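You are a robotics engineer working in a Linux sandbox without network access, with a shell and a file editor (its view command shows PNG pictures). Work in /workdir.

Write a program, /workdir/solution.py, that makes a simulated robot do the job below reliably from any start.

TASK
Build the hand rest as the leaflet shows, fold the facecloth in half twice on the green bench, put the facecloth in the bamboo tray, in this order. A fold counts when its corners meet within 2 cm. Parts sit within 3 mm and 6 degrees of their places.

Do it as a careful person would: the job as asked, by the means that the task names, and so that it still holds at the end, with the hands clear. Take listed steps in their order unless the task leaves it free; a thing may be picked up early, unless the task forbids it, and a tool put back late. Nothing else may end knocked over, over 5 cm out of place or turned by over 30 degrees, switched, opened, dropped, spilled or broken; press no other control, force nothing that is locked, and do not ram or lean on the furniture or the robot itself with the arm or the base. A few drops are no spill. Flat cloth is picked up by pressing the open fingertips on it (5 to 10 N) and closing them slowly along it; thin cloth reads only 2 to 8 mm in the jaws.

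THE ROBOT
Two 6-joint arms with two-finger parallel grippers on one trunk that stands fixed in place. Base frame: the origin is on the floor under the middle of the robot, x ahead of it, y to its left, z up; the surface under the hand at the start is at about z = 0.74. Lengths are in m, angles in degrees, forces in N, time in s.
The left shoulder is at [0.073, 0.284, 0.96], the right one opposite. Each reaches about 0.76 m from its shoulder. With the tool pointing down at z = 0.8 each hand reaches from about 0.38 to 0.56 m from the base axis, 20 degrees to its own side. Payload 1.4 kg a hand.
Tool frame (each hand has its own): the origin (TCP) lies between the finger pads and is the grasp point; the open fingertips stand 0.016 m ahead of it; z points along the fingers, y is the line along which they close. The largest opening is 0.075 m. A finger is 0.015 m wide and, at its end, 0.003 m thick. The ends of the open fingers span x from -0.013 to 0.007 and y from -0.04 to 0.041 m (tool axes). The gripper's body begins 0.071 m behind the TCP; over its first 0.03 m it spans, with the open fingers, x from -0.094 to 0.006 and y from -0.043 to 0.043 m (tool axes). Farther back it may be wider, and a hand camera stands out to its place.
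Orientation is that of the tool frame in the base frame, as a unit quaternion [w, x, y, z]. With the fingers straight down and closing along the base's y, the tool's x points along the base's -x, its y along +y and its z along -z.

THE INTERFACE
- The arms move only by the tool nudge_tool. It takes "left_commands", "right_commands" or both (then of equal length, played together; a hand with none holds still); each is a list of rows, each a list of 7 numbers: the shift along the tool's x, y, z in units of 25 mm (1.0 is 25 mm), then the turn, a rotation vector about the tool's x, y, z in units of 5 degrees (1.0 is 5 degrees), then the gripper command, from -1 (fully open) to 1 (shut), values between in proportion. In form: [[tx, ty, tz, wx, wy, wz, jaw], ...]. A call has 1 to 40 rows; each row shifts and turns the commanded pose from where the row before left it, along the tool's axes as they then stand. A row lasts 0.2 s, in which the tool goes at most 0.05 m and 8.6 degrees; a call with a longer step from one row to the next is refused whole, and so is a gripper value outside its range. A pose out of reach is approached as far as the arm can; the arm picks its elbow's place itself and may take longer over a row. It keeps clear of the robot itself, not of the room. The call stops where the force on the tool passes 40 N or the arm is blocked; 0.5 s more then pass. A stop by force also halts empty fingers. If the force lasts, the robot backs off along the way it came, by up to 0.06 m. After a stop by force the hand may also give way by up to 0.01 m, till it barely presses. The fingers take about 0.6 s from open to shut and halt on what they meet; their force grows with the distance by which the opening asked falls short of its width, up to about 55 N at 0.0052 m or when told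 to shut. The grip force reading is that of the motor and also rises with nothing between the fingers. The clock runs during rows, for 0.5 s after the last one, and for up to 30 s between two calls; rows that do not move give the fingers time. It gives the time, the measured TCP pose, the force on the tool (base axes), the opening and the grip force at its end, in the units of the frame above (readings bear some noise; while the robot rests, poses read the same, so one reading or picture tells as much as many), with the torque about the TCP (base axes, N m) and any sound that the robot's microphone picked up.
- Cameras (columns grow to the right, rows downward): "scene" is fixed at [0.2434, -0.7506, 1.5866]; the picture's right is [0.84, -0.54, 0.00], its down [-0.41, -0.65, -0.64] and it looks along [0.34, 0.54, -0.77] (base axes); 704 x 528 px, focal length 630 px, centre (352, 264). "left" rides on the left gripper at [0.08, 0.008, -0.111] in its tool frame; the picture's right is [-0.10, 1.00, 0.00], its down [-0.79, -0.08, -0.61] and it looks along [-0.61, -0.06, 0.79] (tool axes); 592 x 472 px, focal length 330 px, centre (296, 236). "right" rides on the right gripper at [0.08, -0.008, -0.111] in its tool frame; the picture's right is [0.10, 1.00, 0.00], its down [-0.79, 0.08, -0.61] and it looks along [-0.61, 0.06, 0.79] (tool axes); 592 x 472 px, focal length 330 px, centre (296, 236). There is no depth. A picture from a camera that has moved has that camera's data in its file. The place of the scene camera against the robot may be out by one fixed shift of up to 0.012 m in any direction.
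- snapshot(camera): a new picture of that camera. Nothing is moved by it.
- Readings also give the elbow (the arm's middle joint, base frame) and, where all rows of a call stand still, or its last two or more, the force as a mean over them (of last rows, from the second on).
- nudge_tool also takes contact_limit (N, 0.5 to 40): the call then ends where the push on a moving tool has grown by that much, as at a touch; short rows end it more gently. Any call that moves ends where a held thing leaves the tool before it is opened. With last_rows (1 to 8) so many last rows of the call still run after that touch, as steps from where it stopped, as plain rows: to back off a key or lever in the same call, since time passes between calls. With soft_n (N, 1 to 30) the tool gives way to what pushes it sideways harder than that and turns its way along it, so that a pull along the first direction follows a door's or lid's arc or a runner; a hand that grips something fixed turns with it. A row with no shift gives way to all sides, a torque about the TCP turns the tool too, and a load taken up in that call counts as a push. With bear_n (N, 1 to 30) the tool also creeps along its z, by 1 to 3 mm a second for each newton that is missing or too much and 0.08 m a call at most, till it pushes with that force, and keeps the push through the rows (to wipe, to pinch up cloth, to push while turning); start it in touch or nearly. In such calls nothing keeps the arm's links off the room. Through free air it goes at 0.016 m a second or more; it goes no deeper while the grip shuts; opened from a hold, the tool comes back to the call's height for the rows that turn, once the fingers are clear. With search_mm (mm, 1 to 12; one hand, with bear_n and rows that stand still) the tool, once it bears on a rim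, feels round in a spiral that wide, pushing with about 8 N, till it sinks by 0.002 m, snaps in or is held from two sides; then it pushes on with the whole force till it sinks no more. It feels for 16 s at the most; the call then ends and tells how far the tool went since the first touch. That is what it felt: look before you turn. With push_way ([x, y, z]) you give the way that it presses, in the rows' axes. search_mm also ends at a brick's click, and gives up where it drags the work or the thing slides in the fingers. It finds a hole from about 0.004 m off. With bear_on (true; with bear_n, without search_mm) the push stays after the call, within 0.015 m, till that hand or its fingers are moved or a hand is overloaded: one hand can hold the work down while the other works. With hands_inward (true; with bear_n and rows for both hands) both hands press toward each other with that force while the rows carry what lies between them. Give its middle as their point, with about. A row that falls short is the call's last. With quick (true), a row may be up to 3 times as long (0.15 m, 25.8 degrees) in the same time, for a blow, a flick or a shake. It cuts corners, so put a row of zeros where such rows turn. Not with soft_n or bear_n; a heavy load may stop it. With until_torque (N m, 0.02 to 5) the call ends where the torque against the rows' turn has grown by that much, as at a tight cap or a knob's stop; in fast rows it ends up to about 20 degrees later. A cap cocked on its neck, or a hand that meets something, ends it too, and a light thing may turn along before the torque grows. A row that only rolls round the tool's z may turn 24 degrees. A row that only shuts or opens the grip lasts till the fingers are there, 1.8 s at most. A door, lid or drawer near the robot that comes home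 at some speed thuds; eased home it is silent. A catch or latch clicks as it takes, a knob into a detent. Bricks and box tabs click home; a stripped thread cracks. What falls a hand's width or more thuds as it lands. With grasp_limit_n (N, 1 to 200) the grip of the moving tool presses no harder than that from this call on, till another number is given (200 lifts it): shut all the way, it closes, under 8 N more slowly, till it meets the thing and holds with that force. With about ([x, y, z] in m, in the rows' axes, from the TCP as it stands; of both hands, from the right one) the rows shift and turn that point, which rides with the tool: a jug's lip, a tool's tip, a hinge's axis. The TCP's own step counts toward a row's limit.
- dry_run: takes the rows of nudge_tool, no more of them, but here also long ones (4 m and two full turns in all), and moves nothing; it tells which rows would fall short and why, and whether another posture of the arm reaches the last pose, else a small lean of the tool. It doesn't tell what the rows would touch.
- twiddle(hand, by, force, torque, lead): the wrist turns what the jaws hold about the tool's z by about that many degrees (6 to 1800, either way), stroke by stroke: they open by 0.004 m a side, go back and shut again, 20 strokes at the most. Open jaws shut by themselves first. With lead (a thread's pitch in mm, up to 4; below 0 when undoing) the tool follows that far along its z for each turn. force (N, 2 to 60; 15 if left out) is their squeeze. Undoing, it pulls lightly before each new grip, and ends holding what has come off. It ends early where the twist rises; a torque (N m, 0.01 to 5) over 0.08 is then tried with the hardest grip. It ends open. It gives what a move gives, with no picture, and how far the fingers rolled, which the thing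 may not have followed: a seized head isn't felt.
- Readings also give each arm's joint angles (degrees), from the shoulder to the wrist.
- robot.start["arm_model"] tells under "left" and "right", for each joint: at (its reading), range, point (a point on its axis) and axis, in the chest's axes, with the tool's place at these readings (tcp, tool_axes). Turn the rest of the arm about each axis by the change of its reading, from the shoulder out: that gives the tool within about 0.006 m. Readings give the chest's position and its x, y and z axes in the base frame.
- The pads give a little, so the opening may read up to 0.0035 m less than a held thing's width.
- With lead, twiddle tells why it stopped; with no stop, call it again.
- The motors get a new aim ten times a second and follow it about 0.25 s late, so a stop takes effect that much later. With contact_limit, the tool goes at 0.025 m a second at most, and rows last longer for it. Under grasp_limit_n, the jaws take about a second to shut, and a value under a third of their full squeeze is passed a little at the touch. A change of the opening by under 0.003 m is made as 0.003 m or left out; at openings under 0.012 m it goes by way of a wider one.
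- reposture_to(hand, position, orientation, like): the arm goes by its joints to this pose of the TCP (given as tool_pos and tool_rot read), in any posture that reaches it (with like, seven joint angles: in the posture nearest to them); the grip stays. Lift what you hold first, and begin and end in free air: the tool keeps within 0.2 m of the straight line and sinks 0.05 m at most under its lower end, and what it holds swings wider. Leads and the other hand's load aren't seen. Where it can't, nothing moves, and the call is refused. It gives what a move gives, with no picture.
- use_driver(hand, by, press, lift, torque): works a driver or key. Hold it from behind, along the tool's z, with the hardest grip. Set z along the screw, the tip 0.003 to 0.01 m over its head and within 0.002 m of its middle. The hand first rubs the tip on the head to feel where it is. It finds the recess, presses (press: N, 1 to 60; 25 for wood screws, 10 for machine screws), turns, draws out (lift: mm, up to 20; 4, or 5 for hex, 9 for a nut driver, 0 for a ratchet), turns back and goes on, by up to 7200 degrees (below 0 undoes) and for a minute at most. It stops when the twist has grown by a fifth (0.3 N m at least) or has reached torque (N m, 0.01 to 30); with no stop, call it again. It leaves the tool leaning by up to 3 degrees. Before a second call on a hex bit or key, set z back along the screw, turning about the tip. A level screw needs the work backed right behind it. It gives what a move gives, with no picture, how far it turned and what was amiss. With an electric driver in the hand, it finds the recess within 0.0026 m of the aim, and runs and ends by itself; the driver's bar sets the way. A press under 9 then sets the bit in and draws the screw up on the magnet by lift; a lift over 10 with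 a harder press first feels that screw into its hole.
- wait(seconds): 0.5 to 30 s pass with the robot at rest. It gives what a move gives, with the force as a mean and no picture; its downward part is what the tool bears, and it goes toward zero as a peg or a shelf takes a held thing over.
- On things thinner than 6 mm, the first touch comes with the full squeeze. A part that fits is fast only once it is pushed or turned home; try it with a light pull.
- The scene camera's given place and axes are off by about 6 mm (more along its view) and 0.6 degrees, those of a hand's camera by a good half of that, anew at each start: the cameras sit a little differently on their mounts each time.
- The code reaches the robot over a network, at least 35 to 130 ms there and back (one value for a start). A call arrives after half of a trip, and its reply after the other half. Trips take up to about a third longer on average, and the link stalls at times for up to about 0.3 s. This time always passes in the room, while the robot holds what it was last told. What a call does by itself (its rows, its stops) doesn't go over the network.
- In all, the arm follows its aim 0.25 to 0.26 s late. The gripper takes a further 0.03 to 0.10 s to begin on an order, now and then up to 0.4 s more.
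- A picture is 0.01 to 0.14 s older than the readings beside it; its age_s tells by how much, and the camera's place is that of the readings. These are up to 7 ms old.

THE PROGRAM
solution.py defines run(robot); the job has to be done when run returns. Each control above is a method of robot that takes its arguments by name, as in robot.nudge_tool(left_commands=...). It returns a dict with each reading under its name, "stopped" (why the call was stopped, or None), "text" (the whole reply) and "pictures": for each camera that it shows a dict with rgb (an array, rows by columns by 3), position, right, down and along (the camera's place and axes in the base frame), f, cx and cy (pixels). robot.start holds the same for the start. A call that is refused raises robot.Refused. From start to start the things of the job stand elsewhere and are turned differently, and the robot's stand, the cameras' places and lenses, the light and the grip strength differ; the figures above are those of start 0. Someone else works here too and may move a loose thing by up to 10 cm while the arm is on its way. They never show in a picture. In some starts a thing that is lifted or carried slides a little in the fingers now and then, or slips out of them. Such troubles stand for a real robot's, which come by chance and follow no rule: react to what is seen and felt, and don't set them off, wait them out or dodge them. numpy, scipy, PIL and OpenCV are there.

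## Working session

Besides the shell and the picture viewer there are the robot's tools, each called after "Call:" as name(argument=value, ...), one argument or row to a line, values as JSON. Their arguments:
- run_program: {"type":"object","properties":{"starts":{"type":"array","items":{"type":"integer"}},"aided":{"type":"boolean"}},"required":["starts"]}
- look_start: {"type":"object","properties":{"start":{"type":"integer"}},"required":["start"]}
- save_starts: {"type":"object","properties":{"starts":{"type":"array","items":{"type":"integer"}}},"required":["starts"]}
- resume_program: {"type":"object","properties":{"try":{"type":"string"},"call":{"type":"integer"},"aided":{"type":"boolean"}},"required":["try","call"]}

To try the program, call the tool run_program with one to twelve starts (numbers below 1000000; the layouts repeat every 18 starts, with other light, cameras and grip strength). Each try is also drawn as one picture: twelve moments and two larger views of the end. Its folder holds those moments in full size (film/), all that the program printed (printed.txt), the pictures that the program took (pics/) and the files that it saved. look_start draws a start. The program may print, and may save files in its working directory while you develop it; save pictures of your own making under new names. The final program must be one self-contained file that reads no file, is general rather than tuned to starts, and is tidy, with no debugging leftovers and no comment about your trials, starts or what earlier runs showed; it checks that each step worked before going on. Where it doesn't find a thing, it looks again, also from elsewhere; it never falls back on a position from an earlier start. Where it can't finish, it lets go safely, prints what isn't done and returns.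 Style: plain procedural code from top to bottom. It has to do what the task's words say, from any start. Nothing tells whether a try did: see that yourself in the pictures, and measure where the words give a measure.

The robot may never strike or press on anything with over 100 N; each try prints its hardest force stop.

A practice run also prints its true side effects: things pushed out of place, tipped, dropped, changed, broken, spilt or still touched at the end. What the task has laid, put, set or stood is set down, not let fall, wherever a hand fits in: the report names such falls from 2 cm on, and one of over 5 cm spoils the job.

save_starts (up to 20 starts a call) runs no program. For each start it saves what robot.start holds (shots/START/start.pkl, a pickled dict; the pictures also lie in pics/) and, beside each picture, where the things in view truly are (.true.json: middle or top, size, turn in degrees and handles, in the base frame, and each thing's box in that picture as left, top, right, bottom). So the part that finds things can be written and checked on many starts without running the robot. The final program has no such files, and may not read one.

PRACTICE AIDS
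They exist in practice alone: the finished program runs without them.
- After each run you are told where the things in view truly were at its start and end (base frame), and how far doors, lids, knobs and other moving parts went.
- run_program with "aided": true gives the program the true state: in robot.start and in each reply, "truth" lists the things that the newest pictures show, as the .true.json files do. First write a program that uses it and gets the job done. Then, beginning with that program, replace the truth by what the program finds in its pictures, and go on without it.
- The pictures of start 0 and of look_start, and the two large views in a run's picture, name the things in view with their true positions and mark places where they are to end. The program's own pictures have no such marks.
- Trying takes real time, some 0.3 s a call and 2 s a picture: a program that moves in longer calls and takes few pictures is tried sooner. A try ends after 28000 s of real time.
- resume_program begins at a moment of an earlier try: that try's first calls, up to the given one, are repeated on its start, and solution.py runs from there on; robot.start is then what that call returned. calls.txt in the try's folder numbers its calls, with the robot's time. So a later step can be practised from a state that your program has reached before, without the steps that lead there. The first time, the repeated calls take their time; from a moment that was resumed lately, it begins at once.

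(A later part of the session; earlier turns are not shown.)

```bash
cd /workdir; ls; wc -l src/*.py src_v20/*.py; cat build.sh
```

```text
build.sh
dev.py
exp
pics
runs
shots
snaps.py
solution.py
src
src_v15
src_v17
src_v18
src_v19
src_v20
start0
   246 src/a_base.py
   217 src/b_edges.py
    51 src/c_things.py
   124 src/d_calib.py
   167 src/e_find.py
   145 src/f_reach.py
   317 src/g_build.py
   167 src/h_cloth.py
   402 src/i_handle.py
   142 src/i_then_fold.py
    58 src/j_stow.py
    86 src/k_job.py
   109 src/z_dev.py
   246 src_v20/a_base.py
   217 src_v20/b_edges.py
    51 src_v20/c_things.py
   124 src_v20/d_calib.py
   167 src_v20/e_find.py
   145 src_v20/f_reach.py
   317 src_v20/g_build.py
   167 src_v20/h_cloth.py
   528 src_v20/i_handle.py
    56 src_v20/j_stow.py
   109 src_v20/z_dev.py
  4358 total
#!/bin/bash
# usage: build.sh exp/file.py  -> solution.py = library + dev helpers + experiment
cd /workdir
cat src/[a-y]_*.py src/z_dev.py "$1" > solution.py && python3 -c "import ast;ast.parse(open('solution.py').read())"
python3 exp/undefined.py solution.py
```

```bash
cd /workdir; cat src/a_base.py src/i_handle.py
```

```text
import cv2
import numpy as np
from scipy import ndimage
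from scipy.optimize import least_squares
from scipy.spatial.transform import Rotation

UP = np.array([0.0, 0.0, 1.0])
HANDS = ("left", "right")
MAX_OPENING = 0.075
TIP = 0.016
S = {}


class Unfinished(Exception):
    """A step that could not be brought about."""


# ---------------------------------------------------------------- geometry

def unit(v):
    v = np.asarray(v, float)
    return v / max(np.linalg.norm(v), 1e-12)


def wrap(angle, period=360.0):
    return (angle + period / 2) % period - period / 2


def way(heading):
    return np.array([np.cos(np.radians(heading)), np.sin(np.radians(heading)), 0.0])


def heading_of(v):
    return float(np.degrees(np.arctan2(v[1], v[0])))


def turn(axis, degrees):
    return Rotation.from_rotvec(unit(axis) * np.radians(degrees)).as_matrix()


def ramp(value, zero, one):
    return np.clip((value - zero) / (one - zero), 0, 1)


def rotvec(R):
    return Rotation.from_matrix(R).as_rotvec()


def frame(R, p):
    T = np.eye(4)
    T[:3, :3] = R
    T[:3, 3] = p
    return T


def inverse(T):
    return frame(T[:3, :3].T, -T[:3, :3].T @ T[:3, 3])


def apply(T, points):
    return np.asarray(points, float) @ T[:3, :3].T + T[:3, 3]


def shifted(T, v):
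    return frame(T[:3, :3], T[:3, 3] + v)


def nudge(x):
    """The pose for a shift and a rotation vector."""
    return frame(Rotation.from_rotvec(x[3:]).as_matrix(), x[:3])


def offset(A, B):
    """The shift and rotation vector, in A's axes, that lead to B."""
    D = inverse(A) @ B
    return np.concatenate([D[:3, 3], rotvec(D[:3, :3])])


def spread(*sizes):
    """Covariance of a pose from its three shifts (m) and three turns (degrees)."""
    return np.diag((np.concatenate([sizes[:3], np.radians(sizes[3:])]) + 1e-7) ** 2)


def blend(A, B, s):
    R = A[:3, :3] @ Rotation.from_rotvec(s * rotvec(A[:3, :3].T @ B[:3, :3])).as_matrix()
    return frame(R, (1 - s) * A[:3, 3] + s * B[:3, 3])


def down_pose(p, heading, pitch=0.0, roll=0.0):
    """Fingers down, camera looking along heading; pitch swings the tips that way, roll to its left."""
    ahead, left = way(heading), way(heading + 90)
    R = np.column_stack([-ahead, left, -UP])
    return frame(turn(ahead, roll) @ turn(left, -pitch) @ R, p)


# ---------------------------------------------------------------- arm model

def read_arm_model(start):
    chest = frame(np.array(start["chest axes"]).T, start["chest position"])
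    S["arm"] = {}
    for hand in HANDS:
        model = start["arm_model"][hand]
        P, A, at = apply(chest, model["point"]), np.array(model["axis"]), model["at"]
        wrist = P[5] + A[5] * np.dot(P[6] - P[5], A[5])
        upper, fore = P[3] - P[1], P[4] - P[3]
        bend = np.degrees(np.arccos(np.dot(unit(upper), unit(fore))))
        S["arm"][hand] = dict(
            base=np.array([P[0][0], P[0][1], P[1][2]]), offset=np.linalg.norm((P[1] - P[0])[:2]),
            links=[np.linalg.norm(v) for v in (upper, fore, wrist - P[4])],
            wrist=np.array(model["tool_axes"]) @ (wrist - apply(chest, model["tcp"])),
            kink=at[3] - bend, range=np.array(model["range"])[[0, 1, 3, 4, 5, 6]], sign=A[0][2])


def joints(hand, T):
    """Joint angles for a tool pose and the length by which the arm could still stretch."""
    arm = S["arm"][hand]
    l1, l2, l3 = arm["links"]
    z = T[:3, 2]
    w = apply(T, arm["wrist"]) - arm["base"]
    azimuth = heading_of(w)
    out, side = way(azimuth), way(azimuth + 90)
    slope = np.arctan2(z @ out, z[2]) % (2 * np.pi)
    r = w @ out - arm["offset"] - l3 * np.sin(slope)
    h = w[2] - l3 * np.cos(slope)
    d = np.hypot(r, h)
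    bend = np.arccos(np.clip((d * d - l1 * l1 - l2 * l2) / (2 * l1 * l2), -1, 1))
    q2 = np.degrees(np.arctan2(r, h) - np.arctan2(l2 * np.sin(bend), l1 + l2 * np.cos(bend)))
    q3 = np.degrees(bend) + arm["kink"]
    q5 = 90 - np.degrees(np.arcsin(np.clip(z @ side, -1, 1))) * arm["sign"]
    y0 = unit(side - z * (z @ side))
    q6 = np.degrees(np.arctan2(np.cross(y0, T[:3, 1]) @ z, y0 @ T[:3, 1])) * arm["sign"]
    return np.array([azimuth * arm["sign"], q2, q3, np.degrees(slope) - q2 - q3, q5, q6]), l1 + l2 - d


def tool_at(hand, q):
    """The tool pose for these joint angles."""
    arm = S["arm"][hand]
    out, side = way(q[0] * arm["sign"]), way(q[0] * arm["sign"] + 90)
    slopes = np.radians([q[1], q[1] + q[2] - arm["kink"], q[1] + q[2] + q[3]])
    links = np.outer(np.sin(slopes), out) + np.outer(np.cos(slopes), UP)
    swing = np.radians(90 - q[4]) * arm["sign"]
    z = np.cos(swing) * links[2] + np.sin(swing) * side
    y = turn(z, q[5] * arm["sign"]) @ unit(side - z * (z @ side))
    R = np.column_stack([np.cross(y, z), y, z])
    return frame(R, arm["base"] + arm["offset"] * out + arm["links"] @ links - R @ arm["wrist"])


def joint_axes(hand, T):
    """A point on each joint's axis and its direction, with the tool at T."""
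    arm = S["arm"][hand]
    l1, l2, l3 = arm["links"]
    q = joints(hand, T)[0]
    out, side = way(q[0] * arm["sign"]), way(q[0] * arm["sign"] + 90)
    link = lambda angle: np.sin(np.radians(angle)) * out + np.cos(np.radians(angle)) * UP
    shoulder, wrist = arm["base"] + arm["offset"] * out, apply(T, arm["wrist"])
    last = link(q[1] + q[2] + q[3])
    points = [arm["base"], shoulder, shoulder + l1 * link(q[1]), wrist - l3 * last, wrist, wrist]
    return np.array(points), np.array([UP, side, side, side, np.cross(side, last), T[:3, 2]])


def bent(hand, T, angles):
    """The tool's pose once the joints have turned on by these angles (radians)."""
    points, axes = joint_axes(hand, T)
    for point, R in zip(points[::-1], Rotation.from_rotvec(axes * angles[:, None]).as_matrix()[::-1]):
        T = frame(R, point - R @ point) @ T
    return T


# ---------------------------------------------------------------- moving

def take(reply):
    S["now"] = reply
    return reply


def pose(hand):
    w, x, y, z = S["now"][hand + "_tool_rot"]
    return frame(Rotation.from_quat([x, y, z, w]).as_matrix(), S["now"][hand + "_tool_pos"])


def opening(hand):
    return S["now"][hand + "_opening"]


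def jaw_value(width):
    return float(np.clip(1 - 2 * width / MAX_OPENING, -1, 1))


def row(A, B, width):
    D = inverse(A) @ B
    return [*map(float, D[:3, 3] / 0.025), *map(float, np.degrees(rotvec(D[:3, :3])) / 5), jaw_value(width)]


def play(paths, widths=None, **options):
    """Run each hand through its list of commanded poses, one a row."""
    rows = {}
    for hand, path in paths.items():
        asked = np.broadcast_to((widths or {}).get(hand, S["jaw"][hand]), len(path))
        rows[hand] = [row(A, B, w) for A, B, w in zip([S["aim"][hand]] + list(path), path, asked)]
        S["jaw"][hand] = float(asked[-1])
    count = len(next(iter(rows.values())))
    for i in range(0, count, 40):
        reply = take(S["robot"].nudge_tool(**{h + "_commands": r[i:i + 40] for h, r in rows.items()}, **options))
        reply["short"] = "out of reach" in reply["text"]
        if reply["stopped"] or reply["short"]:
            log_cut(reply)  #dev
            break
    for hand, path in paths.items():
        S["aim"][hand] = pose(hand) if reply["stopped"] or reply["short"] or options.get("bear_n") else path[-1]
    return reply


def route(legs, speed, spin=30.0):
    """For each hand, poses along straight legs through its goals, in step with each other and eased at both ends."""
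    knots = {hand: [S["aim"][hand]] + list(goals) for hand, goals in legs.items()}
    times = np.max([[max(np.linalg.norm(B[:3, 3] - A[:3, 3]) / speed, np.degrees(np.linalg.norm(offset(A, B)[3:])) / spin, 1e-6)
                     for A, B in zip(poses, poses[1:])] for poses in knots.values()], axis=0)
    ends = np.concatenate([[0], np.cumsum(times)])
    n = int(np.ceil(ends[-1] / 0.2)) + 2
    steps = np.minimum(np.minimum(np.arange(n) + 1, n - np.arange(n)), 2.0) ** 1.3
    stages = np.interp(np.cumsum(steps) / steps.sum() * ends[-1], ends, np.arange(len(ends)) - 1e-9)
    return {hand: [blend(poses[int(s)], poses[int(s) + 1], s % 1) for s in stages] for hand, poses in knots.items()}


def sweep(hand, A, B):
    """Poses from A to B with the joints turning evenly."""
    a, b = joints(hand, A)[0], joints(hand, B)[0]
    return [tool_at(hand, a + s * (b - a)) for s in np.linspace(0, 1, int(np.abs(b - a).max() / 8) + 3)[1:-1]] + [B]


def move(hand, *goals, speed=0.18, width=None, **options):
    return play(route({hand: goals}, speed), None if width is None else {hand: width}, **options)


def set_jaws(hand, width, rows=1, **options):
    widths = np.linspace(S["jaw"][hand], width, rows + 1)[1:]
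    return play({hand: [S["aim"][hand]] * rows}, {hand: widths}, **options)


def begin(robot):
    S.clear()
    S["robot"] = robot
    take(robot.start)
    read_arm_model(robot.start)
    S["aim"] = {hand: pose(hand) for hand in HANDS}
    S["jaw"] = {hand: MAX_OPENING for hand in HANDS}


# ---------------------------------------------------------------- handling the cloth

SIDE = 0.298
STIFFNESS = np.array([80.0, 80.0, 80.0, 10.0, 10.0, 10.0])
QUARTERS = np.array([[-1, -1, 0], [1, -1, 0], [1, 1, 0], [-1, 1, 0]]) / 2
INSET = 0.022
# For one, two and four layers: the fingers' opening, the inner one's depth beyond the usual, the tool's tilt,
# the share of the opening by which the hand goes inward while it closes, and the least opening that shows a hold.
GRIPS = {1: dict(width=0.04, deeper=0.0, tilt=3, draw=0.3, least=0.001),
         2: dict(width=0.046, deeper=0.006, tilt=12, draw=0.45, least=0.001),
         4: dict(width=0.06, deeper=0.016, tilt=17, draw=0.45, least=0.0055)}
SIDES = dict(left=(1, 3), right=(-1, 0))


def tips(T):
    return apply(T, [0, 0, TIP])


def leaning(hand, p, heading, pitch=0.0, roll=0.0):
    """The fingertips at p, the tool leaning outward as little as the arm needs."""
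    outward = heading_of(p - S["arm"][hand]["base"])
    upright = down_pose(p, outward + np.clip(wrap(heading - outward), -105, 105), pitch, roll)[:3, :3]
    best = (-np.inf, None)
    for lean in [*range(0, 61, 2), *range(-2, -21, -2)]:
        R = turn(way(outward - 90), lean) @ upright
        T = frame(R, p - TIP * R[:, 2])
        best = min(best, (slack(hand, T), T), key=lambda option: -option[0])
        if best[0] >= 6:
            break
    return best[1]


def bother(hand, p, *attitude):
    """Cost of having the fingertips at p: a tool that has to lean (at the bench it may not), little reach or little room left."""
    T = leaning(hand, p, *attitude) if p[2] > BENCH_Z else down_pose(p, *attitude) @ frame(np.eye(3), -TIP * UP)
    lean = np.degrees(np.linalg.norm(offset(T, down_pose(p, *attitude))[3:]))
    lacks = 0.035 - gap_to(apply(T, OPEN_GRIPPER), *rest_box()), 0.014 - room_for(shifted(T, 0.017 * UP), 0.046)
    return lean ** 2 / 30 + 10 * max(0, 6 + 2 * (p[2] <= BENCH_Z) - slack(hand, T)) + 3000 * np.maximum(lacks, 0).sum()


def strain(hand, points):
    """How awkward it is for a hand to have its fingertips at these places."""
    r, z = np.linalg.norm((np.asarray(points) - S["arm"][hand]["base"])[..., :2], axis=-1), np.asarray(points)[..., 2] - BENCH_Z
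    lean = np.maximum(r - 0.47 + 2 * z * z, 0) * 215 * (1 - z)
    return lean ** 2 / 30 + 3000 * np.maximum(0.26 - r, 0) + 3000 * np.maximum(0.23 - np.asarray(points)[..., 0], 0)


def beyond(points, T, size):
    """How far these places lie outside the footprint of a box."""
    return (np.abs(apply(inverse(T), points)[..., :2]) - np.array(size[:2]) / 2).max(-1)


def crowding(points):
    """Cost of cloth at these places (the last but one axis) for lying off the free bench or near other things."""
    at = cells(points)
    inside = sample(cv2.distanceTransform(S["free"], cv2.DIST_L2, 3) * MAP_STEP, at, nearest=True)
    lacks = [0.025 - inside, 0.035 - sample(S["distance"], at), 0.035 - beyond(points, tray(), TRAY_SIZE),
             0.08 - beyond(points, seat_pose(BRIDGE), SIZE["bridge"])]
    return 5000 * np.maximum(lacks, 0).max(-1).sum(0) + 60 * (inside == 0).sum(-1)


def squares():
    """Corners of many places for the spread cloth (near right, far right, far left, near left) and the cost of each."""
    xs, ys, yaws = (a.ravel() for a in np.meshgrid(np.arange(0.3, 0.56, 0.01), np.arange(-0.2, 0.5, 0.01), np.arange(-45, 6, 5)))
    turns = Rotation.from_rotvec(np.outer(np.radians(yaws), UP)).as_matrix()
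    corners = np.einsum("nij,kj->nki", turns, SIDE * QUARTERS) + np.column_stack([xs, ys, 0 * xs + CLOTH_Z])[:, None]
    cost = crowding(np.concatenate([corners + s * (np.roll(corners, 1, 1) - corners) for s in (0, 0.25, 0.5, 0.75)], 1))
    cost += 2000 * np.maximum(0.26 - corners[:, :, 0], 0).sum(1) + 2 * strain("right", corners[:, 0]) + 2 * np.maximum(yaws, 0)
    return corners, cost + strain("right", corners[:, :2]).sum(1) + strain("left", corners[:, 2:]).sum(1)


def four_corners(cloth):
    """The outline's outermost points along the two crossed lines on which it is longest, counterclockwise."""
    reach = cloth["outline"] @ np.array([way(heading) for heading in range(0, 360, 2)]).T
    first = reach.max(0).reshape(4, -1).sum(0).argmax()
    return cloth["outline"][reach.argmax(0)[first::45]]


def room_for(T, width):
    """How far the gripper at T keeps from the bench and all that stands on it."""
    at = apply(T, gripper_points(width))
    return min(clearance(at, obstacles()), (sample(S["distance"], cells(at)) + 0.2 * (at[:, 2] - BENCH_Z)).min() - 0.025)


def plan_pinch(hand, corner, inward, swing, leeway=10, grip=GRIPS[1], beside=None, toward=None):
    """Cost and pose of the best way to set one fingertip on the cloth's corner and the other, lower one outside it on the bench.
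    swing: degrees between the way inward and that of the closing; beside: the other hand's pose; toward: a side for the tool to face."""
    spot = corner + (0.026 + 0.005 * abs(swing) / 45) * inward + grip["deeper"] * way(heading_of(inward) + swing)
    tilt, plans = np.radians(grip["tilt"]), []
    for off in (d for d in range(-leeway, leeway + 1, 10) if abs(swing + d) < 56):
        closing = heading_of(inward) + swing + off
        p = np.array([*spot[:2], BENCH_Z]) + grip["width"] / 2 * (np.sin(tilt) * UP - np.cos(tilt) * way(closing))
        for heading in (closing + 90, closing - 90):
            for pitch in range(-25, 41, 5) if toward is None or way(heading) @ toward > 0 else ():
                R = turn(way(closing - 90), grip["tilt"]) @ down_pose(p, heading, pitch)[:3, :3]
                T = frame(R, p - TIP * R[:, 2])
                reach = min(slack(hand, T), slack(hand, shifted(T, 0.06 * UP)) + 3)
                plans.append((off * off / 60 + abs(pitch) + 15 * max(0, 8 - reach) + 0.03 * abs(joints(hand, T)[0][5]), T))
    best = (np.inf, None)
    for cost, T in sorted(plans, key=lambda plan: plan[0]):
        if cost < best[0]:
            room = room_for(shifted(T, 0.017 * UP), grip["width"] + 0.01)
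            if beside is not None:
< truncated lines 352-362 >
...ly(T, gripper_points(0.045)), 0.01), (walk(links[2:5], 0.03)[0], 0.05), (walk(links[1:3], 0.03)[0], 0.07),
                 (links[4] - np.outer([0.025, 0.05], axes[4]), 0.06))
        clouds.append(np.vstack([np.column_stack([points, np.full(len(points), radius)]) for points, radius in parts]))
    a, b = clouds
    return (np.linalg.norm(a[:, None, :3] - b[:, :3], axis=2) - a[:, None, 3] - b[:, 3]).min()


def hover(hand, T):
    """Go above a pinch and look."""
    above = leaning(hand, tips(T) + 0.07 * UP, heading_of(-T[:3, 0]))
    travel(hand, shifted(T, 0.07 * UP) if slack(hand, shifted(T, 0.07 * UP)) > 0 else above, width=MAX_OPENING, speed=0.25)
    return look(hand)


def outermost(view, p, inward, reach=0.05, margin=0.0):
    """The cloth's outermost point near p in this picture; None if the cloth does not end there, or within margin of what is hidden."""
    cloth = cloth_in(chart(view))
    if not cloth:
        return None
    off = cloth["outline"] - p
    best = cloth["outline"][(off @ inward + 0.25 * np.linalg.norm(off, axis=1) + 9 * (np.linalg.norm(off, axis=1) > reach)).argmin()]
    cut_off = (np.linalg.norm(cloth["hidden"] - best, axis=1) < margin).any()
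    return best if np.linalg.norm(best - p) < reach - 0.005 and not cut_off else None


def pressing(hand, force):
    """The command under which the soft arm presses this much harder with its fingertips, without sliding."""
    points, axes = joint_axes(hand, pose(hand))
    torques = (np.cross(tips(pose(hand)) - points, -force * UP) * axes).sum(1)
    return bent(hand, S["aim"][hand], torques / STIFFNESS)


def push(hand):
    return S["now"][hand + "_contact_force"][2]


def touch(hand, T):
    """Come down on T till the fingertips bear lightly; False if the hand does not get there."""
    for height in (0.025, 0.012, 0.010):
        if height > 0.01 or np.linalg.norm((tips(here(hand)) - tips(T))[:2]) > 0.002:
            correct(hand, shifted(T, height * UP))
    if np.linalg.norm(tips(here(hand)) - tips(T)) > 0.03:
        return False
    free = push(hand)
    for step in ((tips(here(hand)) - tips(T))[2] + 0.002, 0.005, 0.005, 0.006, 0.006, 0.006):
        before = pose(hand)[2, 3]
        move(hand, shifted(S["aim"][hand], -step * UP), speed=0.04)
        if push(hand) > max(free, 0) + 1.5 and before - pose(hand)[2, 3] < step - 0.0025:
            break
    return True


def pinch(hand, T, inward, grip, force):
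    """Press the open fingertips on the cloth, close them slowly and lift a little; True if the cloth is held.
    Meanwhile the hand goes inward and sinks, so that the outer finger slides along the bench."""
    closing, width = T[:3, 1] * np.sign(T[:3, 1] @ inward), grip["width"]
    slide = width * (grip["draw"] * closing * [1, 1, 0] - 0.3 * closing[2] * UP)
    S["jaw"][hand] = width
    if not touch(hand, T):
        return False
    light, touched, lacking = S["aim"][hand], pose(hand), force - push(hand)
    move(hand, pressing(hand, lacking if lacking < -3 else max(lacking, 1.5)), speed=0.04)
    stages = np.linspace(0, 1, 8)[1:]
    play({hand: [shifted(S["aim"][hand], s * slide) for s in stages]}, {hand: width * (1 - stages)})
    set_jaws(hand, 0.0)
    log('  shut', hand, mm(tips(here(hand)) - tips(T)), S['now'][hand + '_contact_force'], opening(hand))  #dev
    if opening(hand) < 0.003 and grip["tilt"] < 7:
        feel_bench(hand, BENCH_Z + 0.001)
    eased = shifted(light, pose(hand)[:3, 3] - touched[:3, 3])
    move(hand, eased, shifted(eased, 0.01 * UP), speed=0.05)
    return opening(hand) > grip["least"]


def holds_cloth(hand):
    return opening(hand) > 0.001


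def glide(legs, speed, widths=None):
    """Move the hands through their commanded poses, pushed aside or up wherever a gripper would come near the hand rest."""
    paths, (B, size) = route(legs, speed), rest_box()
    for hand, path in paths.items():
        clouds = [apply(true_pose(hand, T), gripper_points(0.05)) for T in path]
        tip = apply(inverse(B), tips(path[np.argmin([gap_to(cloud, B, size) for cloud in clouds])]))
        aside = B[:3, :3] @ unit((tip - np.clip(tip, -np.array(size) / 2, np.array(size) / 2)) * [1, 1, 0])
        needs, away = min((([next((d for d in np.arange(0, 0.15, 0.003) if gap_to(cloud + d * v, B, size) > 0.014), 0.15) for cloud in clouds], v)
                           for v in (aside, UP)), key=lambda option: max(option[0]))
        if max(needs): log('  STEERED', hand, mm([max(needs), needs[-1]]), away.round(1))  #dev
        rows = np.arange(len(path))
        shifts = np.minimum((needs - 0.008 * np.abs(rows - rows[:, None])).max(1), 0.008 * (rows + 1))
        paths[hand] = [shifted(T, d * away) for T, d in zip(path, shifts)]
    return play(paths, widths and {hand: np.linspace(*widths[hand], len(path)) for hand, path in paths.items()})


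def let_go(hands, onward=(0, 0, 0), sweep_by=0.015, width=0.04):
    """Open the fingers and lift them off the cloth; onward: the way in which the held edge is to fall."""
    if not hands:
        return
    aims = {hand: true_pose(hand, S["aim"][hand]) for hand in hands}
    aside = {hand: T[:3, 1] * np.sign(T[:3, 1] @ onward) for hand, T in aims.items()}

    def moved(hand, more=0.0):
        shift = width / 2 * aside[hand] * [1, 1, np.sign(aside[hand][2])] + more
        return reading_for(hand, within_reach(hand, shifted(aims[hand], shift)))
    glide({hand: [moved(hand)] for hand in hands}, 0.04, {hand: np.maximum([0.012, width], S["jaw"][hand]) for hand in hands})
    cshow('opened')  #dev
    glide({hand: [moved(hand, sweep_by * np.array(onward) + z * UP) for z in (0.02, 0.065)] for hand in hands}, 0.07)
    for hand in hands:
        rise(hand, aims[hand][2, 3] + 0.04 - here(hand)[2, 3])


def carry(paths, speed=0.1):
    """Take the fingertips of each hand through its places, each with the tool's attitude; True if all went well."""
    reply = glide({hand: [reading_for(hand, leaning(hand, *stop)) for stop in path] for hand, path in paths.items()}, speed)
    arrived = all(np.linalg.norm(tips(here(hand)) - path[-1][0]) < 0.04 for hand, path in paths.items())
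    return arrived and not reply["stopped"] and all(map(holds_cloth, paths))


def set_down(hands):
    """Lower what is held to the bench where the hands are, and let it go."""
    for _ in range(2):
        places = {hand: tips(here(hand)) for hand in hands}
        if any(holds_cloth(hand) and p[2] > CLOTH_Z + 0.03 for hand, p in places.items()):
            carry({hand: [([max(p[0], 0.26), p[1], CLOTH_Z + 0.02], facing(hand))] for hand, p in places.items()})
    let_go(hands)


def facing(hand):
    """The heading of a hand's tool, were it stood upright."""
    R = here(hand)[:3, :3]
    return heading_of(-Rotation.align_vectors([-UP], [R[:, 2]])[0].as_matrix() @ R[:, 0])


def target_for(corners, inertia=1500):
    """The square to spread the cloth on, as a place for each of its corners; inertia weighs the way there."""
    places, cost = squares()
    ways = np.array([((places - np.roll(corners, -k, 0)) ** 2).sum((1, 2)) for k in range(4)])
    total = cost + inertia * ways.min(0)
    for _ in range(12):
        best = total.argmin()
        if plan_pair(places[best])[0] < 50:
            break
        total += 15 * (np.linalg.norm(places - places[best], axis=2).max(1) < 0.035)
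    log('target', places[best].mean(0)[:2], 'cost', round(cost[best]), 'of', round(cost.min()))  #dev
    return np.roll(places[best], ways[:, best].argmin(), 0)


def seize(hand, corner, inward, swings, leeway=10, grip=GRIPS[1], beside=None, toward=None):
    """Find a corner of the cloth from above and pinch it, trying each swing in turn.
    Gives by how much this hand saw it off the given place, or None if it holds nothing."""
    off = np.zeros(3)
    for swing, (force, steeper) in zip(swings, ((7, 0), (9, 3), (9, -2))):
        tried = dict(grip, tilt=grip["tilt"] + steeper)

        def plan():
            return plan_pinch(hand, corner + off, inward, swing, leeway, tried, None if beside is None else shifted(beside, off), toward)
        cost, T = plan()
        seen = outermost(hover(hand, T), corner + off, inward) if cost < 200 else None
        log('  seize', hand, round(cost), None if seen is None else mm(seen - corner)[:2])  #dev
        if seen is None:
            break
        T, off = shifted(T, seen - corner - off), seen - corner
        if room_for(shifted(T, 0.017 * UP), grip["width"]) < 0.008 or slack(hand, T) < 3:
            cost, T = plan()
            log('  replanned', round(cost))  #dev
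        if cost < 130:
            if pinch(hand, T, way(heading_of(inward) + swing), tried, force):
                return off
            let_go([hand], -inward, 0.0)
    return None


def stroke(hand, start, end):
    """Fingertip places and headings along a straight stroke over the bench."""
    points = [(start + s * (end - start)) * [1, 1, 0] + (BENCH_Z + 0.003) * UP for s in np.linspace(0, 1, 5)]
    return [(p, heading_of(p - S["arm"][hand]["base"])) for p in points]


def pull(hand, start, end):
    """Set the shut fingertips on the cloth and slide it along the bench."""
    park(other(hand))
    poses = [leaning(hand, *stop) for stop in stroke(hand, start, end)]
    travel(hand, leaning(hand, start + 0.07 * UP, heading_of(-poses[0][:3, 0])), width=0.0, speed=0.25)
    if touch(hand, poses[0]):
        press = (S["aim"][hand] - reading_for(hand, poses[0]))[2, 3] - 0.002
        glide({hand: [shifted(reading_for(hand, T), press * UP) for T in poses]}, 0.07)
        log('  pulled', hand, mm(press * UP)[2], mm(tips(here(hand)) - end), S['now'][hand + '_contact_force'])  #dev
    rise(hand, 0.05)


def axes_of(corners):
    """The directions ahead and to the left along the sides of a four-cornered piece."""
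    ahead, left = corners[1] + corners[2] - corners[0] - corners[3], corners[2] + corners[3] - corners[0] - corners[1]
    ahead = unit(unit(ahead) + np.cross(unit(left), UP))
    return ahead, np.cross(UP, ahead)


def in_order(corners, ahead=-20):
    """The corners as near right, far right, far left and near left."""
    return max((np.roll(corners, k, 0) for k in range(4)), key=lambda c: axes_of(c)[0] @ way(ahead))


def plan_pair(corners):
    """Cost of pinching the two near corners from the front, and the right hand's pose for it."""
    ahead, left = axes_of(corners)
    guess = leaning("right", corners[0] + INSET * left, heading_of(left), 20)
    first, T = plan_pinch("left", corners[3], unit(ahead - left), 45, beside=guess, toward=left)
    second, T = plan_pinch("right", corners[0], unit(ahead + left), -45, beside=T)
    log('pair', round(first), round(second), 'yaw', round(heading_of(ahead)))  #dev
    return first + second, T


def seize_pair(corners, swings, order=HANDS, beside=None, towards=None, **options):
    """Pinch both near corners; gives by how much each hand saw its own off its place, or None with both hands empty.
    beside: where the second hand is going to be; towards: the side that each tool is to face."""
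    ahead, left = axes_of(corners)
    offs, beside = {}, plan_pair(corners)[1] if beside is None else beside
    park(order[1])
    for hand in order:
        side, near = SIDES[hand]
        off = seize(hand, corners[near], unit(ahead - side * left), side * np.array(swings), beside=beside, toward=towards and towards[hand], **options)
        if off is None:
            return let_go(list(offs), -ahead, 0.0)
        offs[hand], beside = off, shifted(here(hand), -off)
    return offs


def hang_and_lay(corners, square):
    """Lift the cloth by its near corners till it hangs free, and lay it out on the square."""
    offs = seize_pair(corners, (45, 0, -45))
    if not offs:
        return
    ahead, left = axes_of(square)
    width = min(np.linalg.norm(corners[0] - corners[3]) + 0.01, SIDE) - 2 * INSET - 0.004
    rise, lay = {}, {}
    for hand, (side, _) in SIDES.items():
        start, heading = tips(here(hand)), facing(hand)
        middle = square.mean(0) + side * width / 2 * left + offs[hand] / 2
        turned = wrap(heading_of(left * np.sign(here(hand)[:3, 1] @ (ahead - side * left))) + 180 - heading)
        pitch = -10 * side * np.sign(way(heading + turned) @ left)
        top = middle - 0.185 * ahead + 0.305 * UP
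        rise[hand] = [(start + (top - start) * [s ** 2, s ** 2, s], heading + s * turned, pitch) for s in np.linspace(0, 1, 7)[1:]]
        lay[hand] = [(middle + s * ahead + z * UP, heading + turned, pitch)
                     for s, z in ((-0.165, 0.28), (-0.115, 0.255), (-0.07, 0.225), (-0.01, 0.165), (0.045, 0.105), (0.1, 0.045), (0.135, 0.008))]
        log('  turn', hand, round(heading), round(turned))  #dev
    if carry(rise, 0.12) or any(map(holds_cloth, HANDS)) and tips(here("left"))[2] > CLOTH_Z + 0.15:
        if carry(lay, 0.1):
            return let_go(HANDS, ahead)
    set_down(HANDS)


def is_flat(cloth, corners):
    sides = np.linalg.norm(corners - np.roll(corners, 1, 0), axis=1)
    diagonals = np.linalg.norm(corners[:2] - corners[2:], axis=1) / np.sqrt(2)
    size = np.sqrt(cloth["area"])
    log('shape', (sides * 1000).round(), (diagonals * 1000).round(), 'area', round(size * 1000))  #dev
    return size > SIDE - 0.014 and sides.min() > size - 0.018 and diagonals.min() > size - 0.014


def spread_out(cloth):
    """One step toward a flat cloth; gives the place where it then lies, or None if it is ready to be folded."""
    corners = in_order(four_corners(cloth))
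    flat, handy = is_flat(cloth, corners), plan_pair(corners)[0] < 80
    if handy and flat and strain("right", corners[1]) + strain("left", corners[2]) < 50:
        return None
    S["pulls"] += 1
    if handy and np.linalg.norm(corners[0] - corners[3]) > min(0.21, 0.27 - 0.02 * S["pulls"]):
        S["pulls"] = 0
        square = in_order(target_for(corners, 0))
        hang_and_lay(corners, square)
        return square.mean(0)
    goals, plans = target_for(corners), []
    for corner, goal, weight in zip(corners, goals, (1, 0.3, 0.3, 1)):
        inward = unit(cloth["middle"] - corner)
        need = weight * ((corner - goal) @ inward + 0.5 * np.linalg.norm(goal - corner))
        start = spot_on(cloth, corner)
        for hand in HANDS:
            cost = sum(bother(hand, *stop) for stop in stroke(hand, start, start + goal - corner)[::2])
            plans.append((cost / 8000 - need + 0.01 * (hand != nearest_hand(cloth["middle"])), hand, start, start + goal - corner))
    log('pull', [round(1000 * p[0]) for p in plans], *[np.round(x[:2], 2) for x in min(plans, key=lambda plan: plan[0])[2:]])  #dev
    pull(*min(plans, key=lambda plan: plan[0])[1:])
    return (cloth["middle"] + goals.mean(0)) / 2


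def spot_on(cloth, corner):
    """The place nearest to a corner that lies well on the cloth."""
    spots = places(np.argwhere(cv2.erode(cloth["mask"], disc(0.018)))[:, ::-1])
    return spots[np.linalg.norm(spots - corner, axis=1).argmin()] if len(spots) else cloth["middle"]
```

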